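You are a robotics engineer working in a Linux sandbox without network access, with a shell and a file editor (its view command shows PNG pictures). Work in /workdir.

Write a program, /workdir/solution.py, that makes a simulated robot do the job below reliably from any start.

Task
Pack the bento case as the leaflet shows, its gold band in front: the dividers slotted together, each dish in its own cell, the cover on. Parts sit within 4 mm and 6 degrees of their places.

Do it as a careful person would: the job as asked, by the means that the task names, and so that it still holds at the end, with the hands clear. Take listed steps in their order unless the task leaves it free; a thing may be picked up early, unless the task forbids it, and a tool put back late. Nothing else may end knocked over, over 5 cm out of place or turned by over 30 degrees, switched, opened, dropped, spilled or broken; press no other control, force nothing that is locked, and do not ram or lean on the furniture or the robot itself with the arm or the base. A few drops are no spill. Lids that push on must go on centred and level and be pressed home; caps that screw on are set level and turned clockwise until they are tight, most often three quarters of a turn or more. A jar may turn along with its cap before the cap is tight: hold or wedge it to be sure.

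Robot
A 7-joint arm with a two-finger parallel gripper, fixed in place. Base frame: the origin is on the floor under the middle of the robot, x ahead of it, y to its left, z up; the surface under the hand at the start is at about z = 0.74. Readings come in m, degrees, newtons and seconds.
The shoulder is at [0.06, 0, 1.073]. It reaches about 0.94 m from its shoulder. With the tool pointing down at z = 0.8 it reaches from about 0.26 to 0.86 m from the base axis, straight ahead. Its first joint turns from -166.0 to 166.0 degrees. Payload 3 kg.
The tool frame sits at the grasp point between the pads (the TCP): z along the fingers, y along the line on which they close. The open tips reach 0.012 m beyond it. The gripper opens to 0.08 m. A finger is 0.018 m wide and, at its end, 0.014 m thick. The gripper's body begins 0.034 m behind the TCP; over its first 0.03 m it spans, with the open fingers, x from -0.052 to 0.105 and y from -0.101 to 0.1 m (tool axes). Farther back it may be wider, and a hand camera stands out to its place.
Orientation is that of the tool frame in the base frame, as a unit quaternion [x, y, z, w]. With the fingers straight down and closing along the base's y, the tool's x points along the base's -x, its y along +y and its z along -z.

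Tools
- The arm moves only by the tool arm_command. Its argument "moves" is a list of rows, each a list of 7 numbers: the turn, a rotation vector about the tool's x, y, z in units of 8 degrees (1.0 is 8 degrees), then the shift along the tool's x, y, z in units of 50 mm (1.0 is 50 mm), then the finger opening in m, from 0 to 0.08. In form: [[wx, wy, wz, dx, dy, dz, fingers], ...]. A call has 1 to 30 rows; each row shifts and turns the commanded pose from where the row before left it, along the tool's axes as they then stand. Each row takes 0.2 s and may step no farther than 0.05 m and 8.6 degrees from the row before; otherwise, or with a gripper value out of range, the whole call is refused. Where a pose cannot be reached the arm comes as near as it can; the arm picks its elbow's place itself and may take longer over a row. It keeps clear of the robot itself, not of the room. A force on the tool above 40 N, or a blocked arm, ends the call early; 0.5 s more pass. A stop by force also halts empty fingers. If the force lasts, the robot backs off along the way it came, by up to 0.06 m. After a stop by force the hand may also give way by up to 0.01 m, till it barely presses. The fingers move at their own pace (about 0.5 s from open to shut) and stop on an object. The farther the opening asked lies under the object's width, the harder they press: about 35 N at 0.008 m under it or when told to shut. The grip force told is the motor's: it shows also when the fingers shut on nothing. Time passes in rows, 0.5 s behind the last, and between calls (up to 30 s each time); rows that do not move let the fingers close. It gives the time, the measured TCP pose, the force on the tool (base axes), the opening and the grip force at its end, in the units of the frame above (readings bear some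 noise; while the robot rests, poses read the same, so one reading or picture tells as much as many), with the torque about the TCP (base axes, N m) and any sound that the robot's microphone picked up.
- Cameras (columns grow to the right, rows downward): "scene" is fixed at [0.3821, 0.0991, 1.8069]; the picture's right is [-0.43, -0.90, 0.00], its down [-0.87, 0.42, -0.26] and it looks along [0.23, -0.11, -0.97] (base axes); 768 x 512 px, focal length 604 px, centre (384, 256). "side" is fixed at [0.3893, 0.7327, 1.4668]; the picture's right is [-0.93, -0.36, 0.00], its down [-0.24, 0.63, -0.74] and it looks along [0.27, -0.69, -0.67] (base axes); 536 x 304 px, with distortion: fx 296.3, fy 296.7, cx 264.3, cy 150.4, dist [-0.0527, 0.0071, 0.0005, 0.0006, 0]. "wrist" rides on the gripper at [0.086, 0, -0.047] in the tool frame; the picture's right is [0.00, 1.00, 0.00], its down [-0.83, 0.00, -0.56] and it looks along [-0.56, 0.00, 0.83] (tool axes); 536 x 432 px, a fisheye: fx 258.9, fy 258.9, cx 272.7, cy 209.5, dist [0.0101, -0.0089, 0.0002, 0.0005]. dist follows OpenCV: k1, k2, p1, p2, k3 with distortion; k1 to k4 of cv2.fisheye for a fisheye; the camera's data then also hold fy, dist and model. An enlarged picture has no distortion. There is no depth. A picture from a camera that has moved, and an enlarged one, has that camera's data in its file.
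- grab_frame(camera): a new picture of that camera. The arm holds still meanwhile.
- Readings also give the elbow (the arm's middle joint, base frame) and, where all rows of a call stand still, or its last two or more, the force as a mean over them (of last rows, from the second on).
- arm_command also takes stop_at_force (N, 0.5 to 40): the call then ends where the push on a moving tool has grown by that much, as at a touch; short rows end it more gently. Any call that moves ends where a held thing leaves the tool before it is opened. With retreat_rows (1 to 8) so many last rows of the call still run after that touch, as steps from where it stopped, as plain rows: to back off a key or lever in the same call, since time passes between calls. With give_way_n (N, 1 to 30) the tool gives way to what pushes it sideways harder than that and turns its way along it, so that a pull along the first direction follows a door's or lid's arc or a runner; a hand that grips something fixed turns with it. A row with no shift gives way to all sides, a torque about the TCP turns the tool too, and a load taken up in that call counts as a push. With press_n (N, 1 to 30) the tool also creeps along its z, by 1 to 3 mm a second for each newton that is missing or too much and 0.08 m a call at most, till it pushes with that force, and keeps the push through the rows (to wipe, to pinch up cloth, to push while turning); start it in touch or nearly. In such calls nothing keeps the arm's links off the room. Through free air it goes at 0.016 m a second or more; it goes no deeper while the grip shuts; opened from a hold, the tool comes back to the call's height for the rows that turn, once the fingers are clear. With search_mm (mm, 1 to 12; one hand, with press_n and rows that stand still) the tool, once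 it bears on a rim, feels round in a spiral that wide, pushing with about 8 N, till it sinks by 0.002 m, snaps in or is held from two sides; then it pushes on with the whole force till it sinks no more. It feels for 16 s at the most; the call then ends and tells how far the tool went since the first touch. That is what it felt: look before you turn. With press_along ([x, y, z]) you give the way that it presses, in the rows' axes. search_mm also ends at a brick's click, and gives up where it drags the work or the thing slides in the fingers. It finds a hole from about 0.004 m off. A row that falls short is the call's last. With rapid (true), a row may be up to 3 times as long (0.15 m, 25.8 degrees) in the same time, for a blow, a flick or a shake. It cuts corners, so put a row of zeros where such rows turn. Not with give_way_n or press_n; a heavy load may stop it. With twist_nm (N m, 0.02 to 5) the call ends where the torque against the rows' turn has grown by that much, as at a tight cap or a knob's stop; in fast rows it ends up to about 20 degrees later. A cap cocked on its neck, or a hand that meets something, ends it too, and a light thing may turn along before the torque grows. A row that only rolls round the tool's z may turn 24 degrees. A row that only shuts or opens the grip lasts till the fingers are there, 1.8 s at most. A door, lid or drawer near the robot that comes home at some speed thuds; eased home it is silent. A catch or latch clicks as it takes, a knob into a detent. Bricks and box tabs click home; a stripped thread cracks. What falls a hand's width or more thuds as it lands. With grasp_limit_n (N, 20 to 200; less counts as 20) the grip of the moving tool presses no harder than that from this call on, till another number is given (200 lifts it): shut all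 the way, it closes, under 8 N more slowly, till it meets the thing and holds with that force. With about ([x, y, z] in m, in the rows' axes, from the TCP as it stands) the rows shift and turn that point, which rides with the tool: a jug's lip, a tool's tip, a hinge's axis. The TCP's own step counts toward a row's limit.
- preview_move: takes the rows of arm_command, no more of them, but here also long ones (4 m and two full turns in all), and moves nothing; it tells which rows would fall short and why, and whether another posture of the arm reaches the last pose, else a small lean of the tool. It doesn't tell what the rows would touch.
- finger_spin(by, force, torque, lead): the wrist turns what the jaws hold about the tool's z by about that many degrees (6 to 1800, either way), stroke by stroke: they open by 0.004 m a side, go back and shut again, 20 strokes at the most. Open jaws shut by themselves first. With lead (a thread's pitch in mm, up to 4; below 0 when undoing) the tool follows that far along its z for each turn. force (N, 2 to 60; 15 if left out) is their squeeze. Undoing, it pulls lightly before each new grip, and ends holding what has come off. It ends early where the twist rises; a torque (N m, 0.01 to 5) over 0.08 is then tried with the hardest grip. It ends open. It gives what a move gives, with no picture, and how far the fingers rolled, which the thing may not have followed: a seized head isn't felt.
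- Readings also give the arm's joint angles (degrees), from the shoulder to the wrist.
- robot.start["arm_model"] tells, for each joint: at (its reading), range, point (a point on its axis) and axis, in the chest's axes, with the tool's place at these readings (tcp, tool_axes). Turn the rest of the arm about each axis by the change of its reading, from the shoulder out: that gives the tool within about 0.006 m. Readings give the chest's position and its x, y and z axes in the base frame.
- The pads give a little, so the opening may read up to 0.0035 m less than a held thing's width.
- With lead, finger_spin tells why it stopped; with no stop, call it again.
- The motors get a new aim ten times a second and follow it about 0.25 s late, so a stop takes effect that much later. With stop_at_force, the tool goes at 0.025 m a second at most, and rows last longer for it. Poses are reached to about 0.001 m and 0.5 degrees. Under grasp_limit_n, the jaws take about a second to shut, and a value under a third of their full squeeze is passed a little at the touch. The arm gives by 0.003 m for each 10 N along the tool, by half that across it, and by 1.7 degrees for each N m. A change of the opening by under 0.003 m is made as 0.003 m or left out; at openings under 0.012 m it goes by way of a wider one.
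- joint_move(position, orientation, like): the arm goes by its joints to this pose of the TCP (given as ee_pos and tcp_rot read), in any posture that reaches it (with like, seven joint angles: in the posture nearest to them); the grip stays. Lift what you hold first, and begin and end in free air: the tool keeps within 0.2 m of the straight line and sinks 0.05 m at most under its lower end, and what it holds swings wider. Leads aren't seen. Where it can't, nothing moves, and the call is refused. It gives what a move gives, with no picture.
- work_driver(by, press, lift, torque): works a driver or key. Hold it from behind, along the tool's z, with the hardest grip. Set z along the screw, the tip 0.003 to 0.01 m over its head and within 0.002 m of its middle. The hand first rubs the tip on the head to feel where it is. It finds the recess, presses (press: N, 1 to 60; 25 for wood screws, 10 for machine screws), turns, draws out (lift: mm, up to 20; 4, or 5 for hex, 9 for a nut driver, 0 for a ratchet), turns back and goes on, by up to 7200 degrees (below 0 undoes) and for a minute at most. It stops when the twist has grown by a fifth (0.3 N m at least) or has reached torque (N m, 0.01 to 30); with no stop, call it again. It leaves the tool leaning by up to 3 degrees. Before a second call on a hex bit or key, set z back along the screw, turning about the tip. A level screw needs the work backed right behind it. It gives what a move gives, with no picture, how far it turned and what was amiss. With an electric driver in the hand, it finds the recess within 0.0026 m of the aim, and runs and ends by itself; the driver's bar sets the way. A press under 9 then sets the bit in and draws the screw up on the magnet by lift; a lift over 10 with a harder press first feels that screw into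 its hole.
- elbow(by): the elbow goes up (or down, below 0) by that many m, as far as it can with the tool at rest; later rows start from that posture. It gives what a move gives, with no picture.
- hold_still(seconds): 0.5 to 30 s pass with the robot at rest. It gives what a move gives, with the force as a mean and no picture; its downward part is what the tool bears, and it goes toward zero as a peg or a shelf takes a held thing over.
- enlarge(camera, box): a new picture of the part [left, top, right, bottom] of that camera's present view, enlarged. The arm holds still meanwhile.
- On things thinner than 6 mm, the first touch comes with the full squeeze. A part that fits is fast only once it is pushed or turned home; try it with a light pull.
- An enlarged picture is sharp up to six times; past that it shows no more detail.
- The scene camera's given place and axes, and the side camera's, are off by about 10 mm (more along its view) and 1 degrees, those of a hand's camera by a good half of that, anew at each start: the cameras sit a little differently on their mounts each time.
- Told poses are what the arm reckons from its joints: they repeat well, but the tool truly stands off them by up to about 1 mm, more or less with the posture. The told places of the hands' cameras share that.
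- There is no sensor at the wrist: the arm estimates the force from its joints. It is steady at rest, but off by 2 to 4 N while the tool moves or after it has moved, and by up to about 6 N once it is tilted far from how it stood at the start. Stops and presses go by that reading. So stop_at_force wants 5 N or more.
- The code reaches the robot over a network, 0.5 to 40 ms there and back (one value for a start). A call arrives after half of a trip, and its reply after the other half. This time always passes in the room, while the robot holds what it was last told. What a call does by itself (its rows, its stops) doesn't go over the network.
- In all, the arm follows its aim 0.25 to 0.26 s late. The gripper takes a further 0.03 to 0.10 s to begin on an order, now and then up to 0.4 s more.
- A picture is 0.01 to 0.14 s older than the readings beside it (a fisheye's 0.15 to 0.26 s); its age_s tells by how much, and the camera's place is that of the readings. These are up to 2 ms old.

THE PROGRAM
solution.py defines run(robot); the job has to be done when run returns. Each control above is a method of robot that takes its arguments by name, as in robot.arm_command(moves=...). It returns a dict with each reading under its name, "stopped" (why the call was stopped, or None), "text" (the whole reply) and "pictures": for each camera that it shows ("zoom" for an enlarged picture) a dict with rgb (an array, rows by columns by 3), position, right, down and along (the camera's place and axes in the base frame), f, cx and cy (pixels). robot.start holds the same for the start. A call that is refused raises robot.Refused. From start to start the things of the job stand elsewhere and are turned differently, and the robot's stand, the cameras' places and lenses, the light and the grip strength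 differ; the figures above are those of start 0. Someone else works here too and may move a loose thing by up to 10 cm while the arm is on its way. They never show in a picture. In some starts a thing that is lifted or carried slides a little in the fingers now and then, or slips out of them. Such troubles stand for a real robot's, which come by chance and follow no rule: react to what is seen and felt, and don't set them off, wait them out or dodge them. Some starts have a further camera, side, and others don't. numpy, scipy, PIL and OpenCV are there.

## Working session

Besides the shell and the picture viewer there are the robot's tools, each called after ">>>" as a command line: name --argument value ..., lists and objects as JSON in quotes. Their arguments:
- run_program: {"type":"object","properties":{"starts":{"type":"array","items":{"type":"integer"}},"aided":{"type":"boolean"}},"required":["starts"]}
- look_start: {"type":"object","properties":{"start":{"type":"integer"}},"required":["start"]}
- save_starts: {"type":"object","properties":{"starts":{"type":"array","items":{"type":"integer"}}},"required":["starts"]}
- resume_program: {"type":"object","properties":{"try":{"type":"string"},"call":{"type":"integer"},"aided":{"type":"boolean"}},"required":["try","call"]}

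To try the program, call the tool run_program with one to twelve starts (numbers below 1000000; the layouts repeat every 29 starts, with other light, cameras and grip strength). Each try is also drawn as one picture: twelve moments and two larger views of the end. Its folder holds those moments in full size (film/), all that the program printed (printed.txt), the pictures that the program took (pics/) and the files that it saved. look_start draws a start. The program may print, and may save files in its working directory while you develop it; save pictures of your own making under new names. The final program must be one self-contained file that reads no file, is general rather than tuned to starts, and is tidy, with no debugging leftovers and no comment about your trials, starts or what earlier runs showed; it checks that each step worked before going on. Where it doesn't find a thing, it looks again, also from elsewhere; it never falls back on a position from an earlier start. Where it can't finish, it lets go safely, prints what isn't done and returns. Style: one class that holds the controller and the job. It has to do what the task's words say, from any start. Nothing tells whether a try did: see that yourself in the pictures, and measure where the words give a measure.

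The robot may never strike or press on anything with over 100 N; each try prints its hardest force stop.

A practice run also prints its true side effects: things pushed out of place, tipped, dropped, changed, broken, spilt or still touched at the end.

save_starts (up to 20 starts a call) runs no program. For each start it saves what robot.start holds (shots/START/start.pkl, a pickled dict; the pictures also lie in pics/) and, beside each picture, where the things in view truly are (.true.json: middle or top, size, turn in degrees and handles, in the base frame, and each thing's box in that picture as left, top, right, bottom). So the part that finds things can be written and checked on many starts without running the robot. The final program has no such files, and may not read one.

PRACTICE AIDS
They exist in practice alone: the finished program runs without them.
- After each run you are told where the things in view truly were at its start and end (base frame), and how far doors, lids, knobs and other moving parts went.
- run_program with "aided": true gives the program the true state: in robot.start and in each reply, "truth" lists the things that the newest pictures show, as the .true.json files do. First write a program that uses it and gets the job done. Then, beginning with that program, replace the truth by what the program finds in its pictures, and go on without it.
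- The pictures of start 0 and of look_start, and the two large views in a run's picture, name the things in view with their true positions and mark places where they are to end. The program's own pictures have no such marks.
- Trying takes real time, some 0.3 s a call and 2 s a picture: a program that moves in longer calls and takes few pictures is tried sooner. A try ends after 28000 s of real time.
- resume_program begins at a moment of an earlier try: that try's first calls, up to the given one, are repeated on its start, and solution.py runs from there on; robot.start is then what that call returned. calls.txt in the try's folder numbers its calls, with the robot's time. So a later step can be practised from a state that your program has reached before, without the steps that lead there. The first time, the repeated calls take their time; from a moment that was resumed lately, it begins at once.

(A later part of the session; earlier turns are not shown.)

>>> run_program --starts '[145,154,155,156,157,158,159,160,161,162,163,164]' --aided true

```text
start 145: the program ran to its end; ended at 494 s after 339 calls; force stops 0; side effects: none; picture: runs/037_start145/film.png
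truly, at the start (base frame, m): bento case middle [0.633, -0.018, 0.756], turned -95.0 degrees; long green divider middle [0.698, 0.395, 0.761], turned -2.0 degrees; short pale divider middle [0.699, 0.449, 0.761], turned -2.0 degrees; long green divider middle [0.697, 0.368, 0.761], turned -2.0 degrees; short pale divider middle [0.699, 0.422, 0.761], turned -2.0 degrees; clear cover middle [0.68, 0.227, 0.79], turned 174.0 degrees; blue omelette dish middle [0.659, -0.363, 0.764], turned -91.0 degrees; yellow black bean dish middle [0.735, -0.208, 0.764], turned -91.0 degrees; green radish dish middle [0.586, -0.283, 0.764], turned -91.0 degrees; teal carrot dish middle [0.733, -0.364, 0.764], turned -91.0 degrees; purple knotweed dish middle [0.587, -0.205, 0.764], turned -91.0 degrees; white pork dish middle [0.734, -0.286, 0.764], turned -91.0 degrees; pink soy bean dish middle [0.585, -0.361, 0.764], turned -91.0 degrees; brown rice dish middle [0.661, -0.207, 0.764], turned -91.0 degrees; orange plum dish middle [0.66, -0.285, 0.764], turned -91.0 degrees; square steel tray middle [0.66, -0.285, 0.75], turned -91.0 degrees
truly, at the end (base frame, m): bento case middle [0.635, -0.022, 0.756], turned -95.0 degrees; long green divider middle [0.607, -0.02, 0.76], turned 85.0 degrees; short pale divider middle [0.633, -0.052, 0.76], turned -5.0 degrees; long green divider middle [0.663, -0.024, 0.76], turned 85.0 degrees; short pale divider middle [0.638, 0.009, 0.76], turned -5.0 degrees; clear cover middle [0.635, -0.022, 0.789], turned 85.0 degrees; blue omelette dish middle [0.696, 0.033, 0.77], turned -93.0 degrees; yellow black bean dish middle [0.692, -0.026, 0.77], turned -94.0 degrees; green radish dish middle [0.686, -0.088, 0.77], turned -94.0 degrees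; teal carrot dish middle [0.64, 0.039, 0.77], turned -95.0 degrees; purple knotweed dish middle [0.634, -0.022, 0.77], turned -94.0 degrees; white pork dish middle [0.63, -0.082, 0.77], turned -95.0 degrees; pink soy bean dish middle [0.585, 0.043, 0.77], turned -94.0 degrees; brown rice dish middle [0.58, -0.017, 0.77], turned -93.0 degrees; orange plum dish middle [0.573, -0.079, 0.77], turned -94.0 degrees; bento leaflet middle [0.932, 0.008, 0.873], turned -90.0 degrees
Done: the bento case is packed.

start 154: the program ran to its end; ended at 490 s after 336 calls; force stops 0; side effects: none; picture: runs/037_start154/film.png
truly, at the start (base frame, m): bento case middle [0.611, -0.117, 0.756], turned -87.0 degrees; long green divider middle [0.615, 0.293, 0.761], turned -4.0 degrees; short pale divider middle [0.619, 0.347, 0.761], turned -4.0 degrees; long green divider middle [0.613, 0.266, 0.761], turned -4.0 degrees; short pale divider middle [0.617, 0.32, 0.761], turned -4.0 degrees; clear cover middle [0.605, 0.133, 0.79], turned -94.0 degrees; blue omelette dish middle [0.625, -0.458, 0.764], turned -90.0 degrees; yellow black bean dish middle [0.699, -0.302, 0.764], turned -90.0 degrees; green radish dish middle [0.551, -0.38, 0.764], turned -90.0 degrees; teal carrot dish middle [0.699, -0.458, 0.764], turned -90.0 degrees; purple knotweed dish middle [0.551, -0.302, 0.764], turned -90.0 degrees; white pork dish middle [0.699, -0.38, 0.764], turned -90.0 degrees; pink soy bean dish middle [0.551, -0.458, 0.764], turned -90.0 degrees; brown rice dish middle [0.625, -0.302, 0.764], turned -90.0 degrees; orange plum dish middle [0.625, -0.38, 0.764], turned -90.0 degrees; square steel tray middle [0.625, -0.38, 0.75], turned -90.0 degrees
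truly, at the end (base frame, m): bento case middle [0.613, -0.12, 0.756], turned -86.0 degrees; long green divider middle [0.585, -0.122, 0.76], turned 94.0 degrees; short pale divider middle [0.615, -0.15, 0.76], turned 4.0 degrees; long green divider middle [0.641, -0.118, 0.76], turned 94.0 degrees; short pale divider middle [0.612, -0.089, 0.76], turned 4.0 degrees; clear cover middle [0.614, -0.12, 0.789], turned -87.0 degrees; blue omelette dish middle [0.665, -0.056, 0.77], turned -87.0 degrees; yellow black bean dish middle [0.669, -0.116, 0.77], turned -86.0 degrees; green radish dish middle [0.674, -0.178, 0.77], turned -86.0 degrees; teal carrot dish middle [0.609, -0.059, 0.77], turned -86.0 degrees; purple knotweed dish middle [0.614, -0.12, 0.77], turned -87.0 degrees; white pork dish middle [0.618, -0.182, 0.77], turned -87.0 degrees; pink soy bean dish middle [0.554, -0.064, 0.77], turned -87.0 degrees; brown rice dish middle [0.558, -0.124, 0.77], turned -87.0 degrees; orange plum dish middle [0.562, -0.185, 0.77], turned -86.0 degrees; bento leaflet middle [0.868, -0.121, 0.873], turned -89.0 degrees
Done: the bento case is packed.

start 155: the program ran to its end; ended at 490 s after 334 calls; force stops 0; side effects: none; picture: runs/037_start155/film.png
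truly, at the start (base frame, m): bento case middle [0.62, 0.005, 0.756], turned -90.0 degrees; long green divider middle [0.593, 0.403, 0.761], turned 0.0 degrees; short pale divider middle [0.593, 0.457, 0.761], turned 0.0 degrees; long green divider middle [0.593, 0.376, 0.761], turned 0.0 degrees; short pale divider middle [0.593, 0.43, 0.761], turned 0.0 degrees; clear cover middle [0.593, 0.242, 0.79], turned -90.0 degrees; blue omelette dish middle [0.612, -0.375, 0.764], turned -94.0 degrees; yellow black bean dish middle [0.697, -0.224, 0.764], turned -94.0 degrees; green radish dish middle [0.544, -0.292, 0.764], turned -94.0 degrees; teal carrot dish middle [0.686, -0.38, 0.764], turned -94.0 degrees; purple knotweed dish middle [0.549, -0.214, 0.764], turned -94.0 degrees; white pork dish middle [0.691, -0.302, 0.764], turned -94.0 degrees; pink soy bean dish middle [0.539, -0.37, 0.764], turned -94.0 degrees; brown rice dish middle [0.623, -0.219, 0.764], turned -94.0 degrees; orange plum dish middle [0.618, -0.297, 0.764], turned -94.0 degrees; square steel tray middle [0.618, -0.297, 0.75], turned -94.0 degrees
truly, at the end (base frame, m): bento case middle [0.62, 0.004, 0.756], turned -90.0 degrees; long green divider middle [0.592, 0.004, 0.76], turned 90.0 degrees; short pale divider middle [0.62, -0.026, 0.76], turned 0.0 degrees; long green divider middle [0.648, 0.004, 0.76], turned 90.0 degrees; short pale divider middle [0.62, 0.035, 0.76], turned 0.0 degrees; clear cover middle [0.621, 0.004, 0.789], turned -89.0 degrees; blue omelette dish middle [0.677, 0.065, 0.77], turned -90.0 degrees; yellow black bean dish middle [0.677, 0.004, 0.77], turned -90.0 degrees; green radish dish middle [0.677, -0.057, 0.77], turned -90.0 degrees; teal carrot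 dish middle [0.621, 0.064, 0.77], turned -89.0 degrees; purple knotweed dish middle [0.62, 0.003, 0.77], turned -90.0 degrees; white pork dish middle [0.621, -0.058, 0.77], turned -90.0 degrees; pink soy bean dish middle [0.563, 0.064, 0.77], turned -90.0 degrees; brown rice dish middle [0.564, 0.003, 0.77], turned -90.0 degrees; orange plum dish middle [0.565, -0.058, 0.77], turned -90.0 degrees; bento leaflet middle [0.884, -0.01, 0.873], turned -92.0 degrees
Done: the bento case is packed.

start 156: the program ran to its end; ended at 562 s after 389 calls; force stops 0; side effects: none; picture: runs/037_start156/film.png
truly, at the start (base frame, m): bento case middle [0.507, 0.493, 0.756], turned -46.0 degrees; long green divider middle [0.222, 0.782, 0.761], turned 41.0 degrees; short pale divider middle [0.186, 0.823, 0.761], turned 41.0 degrees; long green divider middle [0.24, 0.762, 0.761], turned 41.0 degrees; short pale divider middle [0.204, 0.802, 0.761], turned 41.0 degrees; clear cover middle [0.328, 0.661, 0.79], turned -49.0 degrees; blue omelette dish middle [0.76, 0.255, 0.764], turned -48.0 degrees; yellow black bean dish middle [0.711, 0.421, 0.764], turned -48.0 degrees; green radish dish middle [0.653, 0.264, 0.764], turned -48.0 degrees; teal carrot dish middle [0.815, 0.305, 0.764], turned -48.0 degrees; purple knotweed dish middle [0.601, 0.322, 0.764], turned -48.0 degrees; white pork dish middle [0.763, 0.363, 0.764], turned -48.0 degrees; pink soy bean dish middle [0.705, 0.206, 0.764], turned -48.0 degrees; brown rice dish middle [0.656, 0.372, 0.764], turned -48.0 degrees; orange plum dish middle [0.708, 0.314, 0.764], turned -48.0 degrees
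truly, at the end (base frame, m): bento case middle [0.51, 0.495, 0.756], turned -46.0 degrees; long green divider middle [0.49, 0.476, 0.76], turned 134.0 degrees; short pale divider middle [0.531, 0.474, 0.76], turned 44.0 degrees; long green divider middle [0.53, 0.515, 0.76], turned 134.0 degrees; short pale divider middle [0.489, 0.518, 0.76], turned 44.0 degrees; clear cover middle [0.509, 0.496, 0.789], turned -46.0 degrees; blue omelette dish middle [0.509, 0.579, 0.77], turned -47.0 degrees; yellow black bean dish middle [0.548, 0.535, 0.77], turned -46.0 degrees; green radish dish middle [0.593, 0.49, 0.77], turned -46.0 degrees; teal carrot dish middle [0.467, 0.54, 0.77], turned -46.0 degrees; purple knotweed dish middle [0.51, 0.497, 0.77], turned -45.0 degrees; white pork dish middle [0.552, 0.451, 0.77], turned -48.0 degrees; pink soy bean dish middle [0.427, 0.5, 0.77], turned -47.0 degrees; brown rice dish middle [0.47, 0.455, 0.77], turned -45.0 degrees; orange plum dish middle [0.512, 0.413, 0.77], turned -47.0 degrees; bento leaflet middle [0.709, 0.664, 0.873], turned -46.0 degrees
Done: the bento case is packed.

start 157: the program ran to its end; ended at 523 s after 357 calls; force stops 0; side effects: none; picture: runs/037_start157/film.png
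truly, at the start (base frame, m): bento case middle [0.644, -0.051, 0.756], turned -93.0 degrees; long green divider middle [0.68, 0.354, 0.761], turned 4.0 degrees; short pale divider middle [0.677, 0.408, 0.761], turned 4.0 degrees; long green divider middle [0.682, 0.327, 0.761], turned 4.0 degrees; short pale divider middle [0.678, 0.381, 0.761], turned 4.0 degrees; clear cover middle [0.691, 0.193, 0.79], turned -86.0 degrees; blue omelette dish middle [0.684, -0.412, 0.764], turned -76.0 degrees; yellow black bean dish middle [0.718, -0.243, 0.764], turned -76.0 degrees; green radish dish middle [0.594, -0.355, 0.764], turned -76.0 degrees; teal carrot dish middle [0.756, -0.394, 0.764], turned -76.0 degrees; purple knotweed dish middle [0.575, -0.279, 0.764], turned -76.0 degrees; white pork dish middle [0.737, -0.319, 0.764], turned -76.0 degrees; pink soy bean dish middle [0.613, -0.43, 0.764], turned -76.0 degrees; brown rice dish middle [0.647, -0.261, 0.764], turned -76.0 degrees; orange plum dish middle [0.666, -0.337, 0.764], turned -76.0 degrees
truly, at the end (base frame, m): bento case middle [0.645, -0.053, 0.756], turned -92.0 degrees; long green divider middle [0.618, -0.052, 0.76], turned 88.0 degrees; short pale divider middle [0.645, -0.083, 0.76], turned -2.0 degrees; long green divider middle [0.674, -0.054, 0.76], turned 88.0 degrees; short pale divider middle [0.647, -0.022, 0.76], turned -2.0 degrees; clear cover middle [0.645, -0.053, 0.789], turned -92.0 degrees; blue omelette dish middle [0.705, 0.006, 0.77], turned -93.0 degrees; yellow black bean dish middle [0.702, -0.055, 0.77], turned -93.0 degrees; green radish dish middle [0.7, -0.116, 0.77], turned -93.0 degrees; teal carrot dish middle [0.648, 0.008, 0.77], turned -93.0 degrees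; purple knotweed dish middle [0.646, -0.052, 0.77], turned -94.0 degrees; white pork dish middle [0.643, -0.115, 0.77], turned -93.0 degrees; pink soy bean dish middle [0.593, 0.011, 0.77], turned -93.0 degrees; brown rice dish middle [0.589, -0.05, 0.77], turned -93.0 degrees; orange plum dish middle [0.587, -0.112, 0.77], turned -92.0 degrees; bento leaflet middle [0.935, -0.055, 0.873], turned -90.0 degrees
Done: the bento case is packed.

start 158: the program ran to its end; ended at 536 s after 361 calls; force stops 0; side effects: none; picture: runs/037_start158/film.png
truly, at the start (base frame, m): bento case middle [0.561, 0.397, 0.756], turned -50.0 degrees; long green divider middle [0.285, 0.699, 0.761], turned 46.0 degrees; short pale divider middle [0.246, 0.736, 0.761], turned 46.0 degrees; long green divider middle [0.305, 0.68, 0.761], turned 46.0 degrees; short pale divider middle [0.265, 0.717, 0.761], turned 46.0 degrees; clear cover middle [0.402, 0.588, 0.79], turned -44.0 degrees; blue omelette dish middle [0.833, 0.178, 0.764], turned -43.0 degrees; yellow black bean dish middle [0.77, 0.338, 0.764], turned -43.0 degrees; green radish dish middle [0.726, 0.177, 0.764], turned -43.0 degrees; teal carrot dish middle [0.884, 0.232, 0.764], turned -43.0 degrees; purple knotweed dish middle [0.669, 0.23, 0.764], turned -43.0 degrees; white pork dish middle [0.827, 0.285, 0.764], turned -43.0 degrees; pink soy bean dish middle [0.783, 0.124, 0.764], turned -43.0 degrees; brown rice dish middle [0.719, 0.284, 0.764], turned -43.0 degrees; orange plum dish middle [0.776, 0.231, 0.764], turned -43.0 degrees
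truly, at the end (base frame, m): bento case middle [0.564, 0.398, 0.756], turned -51.0 degrees; long green divider middle [0.542, 0.38, 0.76], turned 129.0 degrees; short pale divider middle [0.545, 0.422, 0.76], turned 39.0 degrees; long green divider middle [0.586, 0.415, 0.76], turned 129.0 degrees; short pale divider middle [0.583, 0.374, 0.76], turned 39.0 degrees; clear cover middle [0.564, 0.397, 0.789], turned -51.0 degrees; blue omelette dish middle [0.569, 0.482, 0.77], turned -52.0 degrees; yellow black bean dish middle [0.608, 0.433, 0.77], turned -51.0 degrees; green radish dish middle [0.647, 0.388, 0.77], turned -51.0 degrees; teal carrot dish middle [0.526, 0.445, 0.77], turned -50.0 degrees; purple knotweed dish middle [0.564, 0.398, 0.77], turned -51.0 degrees; white pork dish middle [0.602, 0.35, 0.77], turned -51.0 degrees; pink soy bean dish middle [0.482, 0.41, 0.77], turned -52.0 degrees; brown rice dish middle [0.521, 0.362, 0.77], turned -50.0 degrees; orange plum dish middle [0.559, 0.314, 0.77], turned -51.0 degrees; bento leaflet middle [0.742, 0.663, 0.873], turned -52.0 degrees
Done: the bento case is packed.

start 159: the program ran to its end; ended at 536 s after 368 calls; force stops 0; side effects: none; picture: runs/037_start159/film.png
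truly, at the start (base frame, m): bento case middle [0.587, -0.107, 0.756], turned -91.0 degrees; long green divider middle [0.586, 0.301, 0.761], turned 5.0 degrees; short pale divider middle [0.581, 0.354, 0.761], turned 5.0 degrees; long green divider middle [0.588, 0.274, 0.761], turned 5.0 degrees; short pale divider middle [0.583, 0.327, 0.761], turned 5.0 degrees; clear cover middle [0.6, 0.14, 0.79], turned -85.0 degrees; blue omelette dish middle [0.609, -0.461, 0.764], turned -84.0 degrees; yellow black bean dish middle [0.667, -0.299, 0.764], turned -84.0 degrees; green radish dish middle [0.528, -0.391, 0.764], turned -84.0 degrees; teal carrot dish middle [0.683, -0.454, 0.764], turned -84.0 degrees; purple knotweed dish middle [0.52, -0.314, 0.764], turned -84.0 degrees; white pork dish middle [0.675, -0.376, 0.764], turned -84.0 degrees; pink soy bean dish middle [0.536, -0.469, 0.764], turned -84.0 degrees; brown rice dish middle [0.593, -0.306, 0.764], turned -84.0 degrees; orange plum dish middle [0.601, -0.384, 0.764], turned -84.0 degrees; square steel tray middle [0.601, -0.384, 0.75], turned -84.0 degrees
truly, at the end (base frame, m): bento case middle [0.589, -0.108, 0.756], turned -91.0 degrees; long green divider middle [0.561, -0.107, 0.76], turned 89.0 degrees; short pale divider middle [0.59, -0.138, 0.76], turned -1.0 degrees; long green divider middle [0.618, -0.108, 0.76], turned 89.0 degrees; short pale divider middle [0.59, -0.077, 0.76], turned -1.0 degrees; clear cover middle [0.589, -0.108, 0.789], turned -91.0 degrees; blue omelette dish middle [0.647, -0.047, 0.77], turned -90.0 degrees; yellow black bean dish middle [0.646, -0.108, 0.77], turned -89.0 degrees; green radish dish middle [0.645, -0.17, 0.77], turned -90.0 degrees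; teal carrot dish middle [0.59, -0.046, 0.77], turned -89.0 degrees; purple knotweed dish middle [0.59, -0.108, 0.77], turned -92.0 degrees; white pork dish middle [0.59, -0.168, 0.77], turned -90.0 degrees; pink soy bean dish middle [0.534, -0.046, 0.77], turned -89.0 degrees; brown rice dish middle [0.534, -0.107, 0.77], turned -90.0 degrees; orange plum dish middle [0.533, -0.168, 0.77], turned -90.0 degrees; bento leaflet middle [0.888, -0.074, 0.873], turned -85.0 degrees
Done: the bento case is packed.

start 160: the program ran to its end; ended at 502 s after 349 calls; force stops 0; side effects: none; picture: runs/037_start160/film.png
truly, at the start (base frame, m): bento case middle [0.655, -0.005, 0.756], turned -90.0 degrees; long green divider middle [0.655, 0.399, 0.761], turned -3.0 degrees; short pale divider middle [0.658, 0.452, 0.761], turned -3.0 degrees; long green divider middle [0.654, 0.372, 0.761], turned -3.0 degrees; short pale divider middle [0.656, 0.425, 0.761], turned -3.0 degrees; clear cover middle [0.647, 0.238, 0.79], turned -93.0 degrees; blue omelette dish middle [0.658, -0.357, 0.764], turned -98.0 degrees; yellow black bean dish middle [0.753, -0.212, 0.764], turned -98.0 degrees; green radish dish middle [0.596, -0.269, 0.764], turned -98.0 degrees; teal carrot dish middle [0.731, -0.367, 0.764], turned -98.0 degrees; purple knotweed dish middle [0.606, -0.192, 0.764], turned -98.0 degrees; white pork dish middle [0.742, -0.289, 0.764], turned -98.0 degrees; pink soy bean dish middle [0.585, -0.346, 0.764], turned -98.0 degrees; brown rice dish middle [0.68, -0.202, 0.764], turned -98.0 degrees; orange plum dish middle [0.669, -0.279, 0.764], turned -98.0 degrees; divider board middle [0.65, 0.303, 0.749], turned -93.0 degrees
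truly, at the end (base frame, m): bento case middle [0.656, -0.007, 0.756], turned -90.0 degrees; long green divider middle [0.628, -0.006, 0.76], turned 90.0 degrees; short pale divider middle [0.656, -0.037, 0.76], turned 0.0 degrees; long green divider middle [0.685, -0.006, 0.76], turned 90.0 degrees; short pale divider middle [0.656, 0.025, 0.76], turned 0.0 degrees; clear cover middle [0.656, -0.006, 0.789], turned -90.0 degrees; blue omelette dish middle [0.713, 0.055, 0.77], turned -91.0 degrees; yellow black bean dish middle [0.712, -0.006, 0.77], turned -92.0 degrees; green radish dish middle [0.713, -0.067, 0.77], turned -89.0 degrees; teal carrot dish middle [0.657, 0.054, 0.77], turned -90.0 degrees; purple knotweed dish middle [0.657, -0.006, 0.77], turned -90.0 degrees; white pork dish middle [0.655, -0.065, 0.77], turned -90.0 degrees; pink soy bean dish middle [0.601, 0.054, 0.77], turned -91.0 degrees; brown rice dish middle [0.6, -0.007, 0.77], turned -90.0 degrees; orange plum dish middle [0.6, -0.068, 0.77], turned -90.0 degrees; bento leaflet middle [0.931, -0.033, 0.873], turned -91.0 degrees
Done: the bento case is packed.

start 161: the program ran to its end; ended at 606 s after 402 calls; force stops 0; side effects: none; picture: runs/037_start161/film.png
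truly, at the start (base frame, m): bento case middle [0.622, -0.019, 0.756], turned 86.0 degrees; long green divider middle [0.61, 0.394, 0.761], turned 8.0 degrees; short pale divider middle [0.602, 0.447, 0.761], turned 8.0 degrees; long green divider middle [0.614, 0.367, 0.761], turned 8.0 degrees; short pale divider middle [0.606, 0.421, 0.761], turned 8.0 degrees; clear cover middle [0.634, 0.235, 0.79], turned -82.0 degrees; blue omelette dish middle [0.613, -0.364, 0.764], turned -89.0 degrees; yellow black bean dish middle [0.684, -0.206, 0.764], turned -89.0 degrees; green radish dish middle [0.538, -0.287, 0.764], turned -89.0 degrees; teal carrot dish middle [0.687, -0.362, 0.764], turned -89.0 degrees; purple knotweed dish middle [0.536, -0.209, 0.764], turned -89.0 degrees; white pork dish middle [0.686, -0.284, 0.764], turned -89.0 degrees; pink soy bean dish middle [0.539, -0.365, 0.764], turned -89.0 degrees; brown rice dish middle [0.61, -0.208, 0.764], turned -89.0 degrees; orange plum dish middle [0.612, -0.286, 0.764], turned -89.0 degrees; divider board middle [0.624, 0.299, 0.749], turned -82.0 degrees
truly, at the end (base frame, m): bento case middle [0.622, -0.021, 0.756], turned -96.0 degrees; long green divider middle [0.594, -0.018, 0.76], turned 84.0 degrees; short pale divider middle [0.626, 0.01, 0.76], turned -6.0 degrees; long green divider middle [0.65, -0.024, 0.76], turned 84.0 degrees; short pale divider middle [0.62, -0.051, 0.76], turned -6.0 degrees; clear cover middle [0.622, -0.021, 0.789], turned -96.0 degrees; blue omelette dish middle [0.684, 0.034, 0.77], turned -96.0 degrees; yellow black bean dish middle [0.68, -0.026, 0.77], turned -95.0 degrees; green radish dish middle [0.673, -0.088, 0.77], turned -95.0 degrees; teal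 carrot dish middle [0.628, 0.038, 0.77], turned -94.0 degrees; purple knotweed dish middle [0.623, -0.021, 0.77], turned -95.0 degrees; white pork dish middle [0.615, -0.081, 0.77], turned -97.0 degrees; pink soy bean dish middle [0.573, 0.044, 0.77], turned -96.0 degrees; brown rice dish middle [0.566, -0.016, 0.77], turned -95.0 degrees; orange plum dish middle [0.56, -0.076, 0.77], turned -95.0 degrees; bento leaflet middle [0.886, 0.024, 0.873], turned -93.0 degrees
Done: the bento case is packed.

start 162: the program ran to its end; ended at 502 s after 348 calls; force stops 0; side effects: none; picture: runs/037_start162/film.png
truly, at the start (base frame, m): bento case middle [0.538, 0.445, 0.756], turned -46.0 degrees; long green divider middle [0.256, 0.755, 0.761], turned 37.0 degrees; short pale divider middle [0.223, 0.797, 0.761], turned 37.0 degrees; long green divider middle [0.273, 0.733, 0.761], turned 37.0 degrees; short pale divider middle [0.24, 0.776, 0.761], turned 37.0 degrees; clear cover middle [0.354, 0.627, 0.79], turned -53.0 degrees; blue omelette dish middle [0.787, 0.194, 0.764], turned -52.0 degrees; yellow black bean dish middle [0.748, 0.362, 0.764], turned -52.0 degrees; green radish dish middle [0.68, 0.21, 0.764], turned -52.0 degrees; teal carrot dish middle [0.845, 0.24, 0.764], turned -52.0 degrees; purple knotweed dish middle [0.632, 0.271, 0.764], turned -52.0 degrees; white pork dish middle [0.797, 0.301, 0.764], turned -52.0 degrees; pink soy bean dish middle [0.729, 0.148, 0.764], turned -52.0 degrees; brown rice dish middle [0.69, 0.317, 0.764], turned -52.0 degrees; orange plum dish middle [0.738, 0.255, 0.764], turned -52.0 degrees
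truly, at the end (base frame, m): bento case middle [0.541, 0.446, 0.756], turned -45.0 degrees; long green divider middle [0.521, 0.426, 0.76], turned 135.0 degrees; short pale divider middle [0.563, 0.424, 0.76], turned 45.0 degrees; long green divider middle [0.561, 0.466, 0.76], turned 135.0 degrees; short pale divider middle [0.52, 0.468, 0.76], turned 45.0 degrees; clear cover middle [0.542, 0.445, 0.789], turned -45.0 degrees; blue omelette dish middle [0.538, 0.528, 0.77], turned -45.0 degrees; yellow black bean dish middle [0.581, 0.486, 0.77], turned -45.0 degrees; green radish dish middle [0.625, 0.442, 0.77], turned -43.0 degrees; teal carrot dish middle [0.498, 0.488, 0.77], turned -43.0 degrees; purple knotweed dish middle [0.542, 0.445, 0.77], turned -45.0 degrees; white pork dish middle [0.585, 0.402, 0.77], turned -45.0 degrees; pink soy bean dish middle [0.459, 0.449, 0.77], turned -46.0 degrees; brown rice dish middle [0.502, 0.407, 0.77], turned -45.0 degrees; orange plum dish middle [0.546, 0.362, 0.77], turned -45.0 degrees; bento leaflet middle [0.724, 0.684, 0.873], turned -39.0 degrees
Done: the bento case is packed.

start 163: the program ran to its end; ended at 502 s after 337 calls; force stops 0; side effects: none; picture: runs/037_start163/film.png
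truly, at the start (base frame, m): bento case middle [0.631, -0.014, 0.756], turned -92.0 degrees; long green divider middle [0.697, 0.401, 0.761], turned -8.0 degrees; short pale divider middle [0.705, 0.454, 0.761], turned -8.0 degrees; long green divider middle [0.693, 0.374, 0.761], turned -8.0 degrees; short pale divider middle [0.701, 0.428, 0.761], turned -8.0 degrees; clear cover middle [0.674, 0.242, 0.79], turned -98.0 degrees; blue omelette dish middle [0.663, -0.373, 0.764], turned -95.0 degrees; yellow black bean dish middle [0.749, -0.224, 0.764], turned -95.0 degrees; green radish dish middle [0.595, -0.289, 0.764], turned -95.0 degrees; teal carrot dish middle [0.736, -0.379, 0.764], turned -95.0 degrees; purple knotweed dish middle [0.602, -0.212, 0.764], turned -95.0 degrees; white pork dish middle [0.743, -0.302, 0.764], turned -95.0 degrees; pink soy bean dish middle [0.589, -0.367, 0.764], turned -95.0 degrees; brown rice dish middle [0.676, -0.218, 0.764], turned -95.0 degrees; orange plum dish middle [0.669, -0.295, 0.764], turned -95.0 degrees; square steel tray middle [0.669, -0.295, 0.75], turned -95.0 degrees
truly, at the end (base frame, m): bento case middle [0.633, -0.017, 0.756], turned -92.0 degrees; long green divider middle [0.605, -0.016, 0.76], turned 88.0 degrees; short pale divider middle [0.632, -0.047, 0.76], turned -2.0 degrees; long green divider middle [0.661, -0.018, 0.76], turned 88.0 degrees; short pale divider middle [0.634, 0.014, 0.76], turned -2.0 degrees; clear cover middle [0.633, -0.017, 0.789], turned -92.0 degrees; blue omelette dish middle [0.691, 0.041, 0.77], turned -93.0 degrees; yellow black bean dish middle [0.689, -0.017, 0.77], turned -91.0 degrees; green radish dish middle [0.687, -0.081, 0.77], turned -91.0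 degrees; teal carrot dish middle [0.635, 0.044, 0.77], turned -92.0 degrees; purple knotweed dish middle [0.633, -0.017, 0.77], turned -92.0 degrees; white pork dish middle [0.631, -0.077, 0.77], turned -93.0 degrees; pink soy bean dish middle [0.579, 0.045, 0.77], turned -92.0 degrees; brown rice dish middle [0.578, -0.016, 0.77], turned -91.0 degrees; orange plum dish middle [0.576, -0.076, 0.77], turned -92.0 degrees; bento leaflet middle [0.942, -0.028, 0.873], turned -90.0 degrees
Done: the bento case is packed.

start 164: the program ran to its end; ended at 557 s after 380 calls; force stops 0; side effects: none; picture: runs/037_start164/film.png
truly, at the start (base frame, m): bento case middle [0.655, -0.055, 0.756], turned -90.0 degrees; long green divider middle [0.648, 0.353, 0.761], turned 9.0 degrees; short pale divider middle [0.639, 0.406, 0.761], turned 9.0 degrees; long green divider middle [0.653, 0.327, 0.761], turned 9.0 degrees; short pale divider middle [0.644, 0.38, 0.761], turned 9.0 degrees; clear cover middle [0.675, 0.194, 0.79], turned -81.0 degrees; blue omelette dish middle [0.666, -0.409, 0.764], turned -99.0 degrees; yellow black bean dish middle [0.763, -0.267, 0.764], turned -99.0 degrees; green radish dish middle [0.605, -0.321, 0.764], turned -99.0 degrees; teal carrot dish middle [0.739, -0.421, 0.764], turned -99.0 degrees; purple knotweed dish middle [0.617, -0.244, 0.764], turned -99.0 degrees; white pork dish middle [0.751, -0.344, 0.764], turned -99.0 degrees; pink soy bean dish middle [0.593, -0.398, 0.764], turned -99.0 degrees; brown rice dish middle [0.69, -0.255, 0.764], turned -99.0 degrees; orange plum dish middle [0.678, -0.332, 0.764], turned -99.0 degrees; divider board middle [0.664, 0.259, 0.749], turned -81.0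 degrees
truly, at the end (base frame, m): bento case middle [0.656, -0.057, 0.756], turned -90.0 degrees; long green divider middle [0.628, -0.057, 0.76], turned 90.0 degrees; short pale divider middle [0.656, -0.026, 0.76], turned 0.0 degrees; long green divider middle [0.685, -0.057, 0.76], turned 90.0 degrees; short pale divider middle [0.657, -0.088, 0.76], turned 0.0 degrees; clear cover middle [0.657, -0.059, 0.789], turned -90.0 degrees; blue omelette dish middle [0.711, 0.003, 0.77], turned -89.0 degrees; yellow black bean dish middle [0.714, -0.056, 0.77], turned -89.0 degrees; green radish dish middle [0.714, -0.119, 0.77], turned -88.0 degrees; teal carrot dish middle [0.656, 0.004, 0.77], turned -89.0 degrees; purple knotweed dish middle [0.655, -0.058, 0.77], turned -89.0 degrees; white pork dish middle [0.655, -0.117, 0.77], turned -90.0 degrees; pink soy bean dish middle [0.6, 0.004, 0.77], turned -45.0 degrees; brown rice dish middle [0.599, -0.059, 0.77], turned -88.0 degrees; orange plum dish middle [0.601, -0.119, 0.77], turned -89.0 degrees; bento leaflet middle [0.935, -0.055, 0.873], turned -90.0 degrees
Done: the bento case is packed.
```

```bash
cd /workdir; python dev/sm.py 037 | grep -vE "^  (aside|proud|packed)" | cut -c1-170
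```

```text
== 037_start145 ['Done: the bento case is packed.'] t 492
  true dishes 9 max 2.2 yaw [] div z [4.0, 4.0, 4.0, 4.0] cover [[0.0, 0.0, 33.0, -180.0, 0.0]]
== 037_start154 ['Done: the bento case is packed.'] t 488
  true dishes 9 max 2.2 yaw [] div z [4.0, 4.0, 4.0, 4.0] cover [[0.0, 1.0, 33.0, -1.0, 0.0]]
== 037_start155 ['Done: the bento case is packed.'] t 487
  true dishes 9 max 1.4 yaw [] div z [4.0, 4.0, 4.0, 4.0] cover [[0.0, 1.0, 33.0, 1.0, 0.0]]
== 037_start156 ['Done: the bento case is packed.'] t 560
  true dishes 9 max 2.2 yaw [] div z [4.0, 4.0, 4.0, 4.0] cover [[-1.0, -0.0, 33.0, 0.0, 0.0]]
== 037_start157 ['Done: the bento case is packed.'] t 520
  true dishes 9 max 2.2 yaw [] div z [4.0, 4.0, 4.0, 4.0] cover [[0.0, -0.0, 33.0, 0.0, 0.0]]
== 037_start158 ['Done: the bento case is packed.'] t 533
  true dishes 9 max 2.2 yaw [] div z [4.0, 4.0, 4.0, 4.0] cover [[1.0, -1.0, 33.0, 0.0, 0.0]]
== 037_start159 ['Done: the bento case is packed.'] t 534
     [427] MISSED 0.0 32.1
     [487] SLIPPED [0.6007, 0.1399, 0.8442]
  true dishes 9 max 2.2 yaw [] div z [4.0, 4.0, 4.0, 4.0] cover [[0.0, -0.0, 33.0, 0.0, 0.0]]
== 037_start160 ['Done: the bento case is packed.'] t 499
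  true dishes 9 max 3.2 yaw [] div z [4.0, 4.0, 4.0, 4.0] cover [[-1.0, 0.0, 33.0, 0.0, 0.0]]
== 037_start161 ['Done: the bento case is packed.'] t 604
  true dishes 9 max 2.2 yaw [] div z [4.0, 4.0, 4.0, 4.0] cover [[0.0, 0.0, 33.0, 0.0, 0.0]]
== 037_start162 ['Done: the bento case is packed.'] t 500
  true dishes 9 max 2.2 yaw [] div z [4.0, 4.0, 4.0, 4.0] cover [[1.0, 0.0, 33.0, 0.0, 0.0]]
== 037_start163 ['Done: the bento case is packed.'] t 499
  true dishes 9 max 2.0 yaw [] div z [4.0, 4.0, 4.0, 4.0] cover [[0.0, 0.0, 33.0, 0.0, 0.0]]
== 037_start164 ['Done: the bento case is packed.'] t 555
  true dishes 9 max 2.2 yaw [45.0] div z [4.0, 4.0, 4.0, 4.0] cover [[2.0, 1.0, 33.0, 0.0, 0.0]]
```

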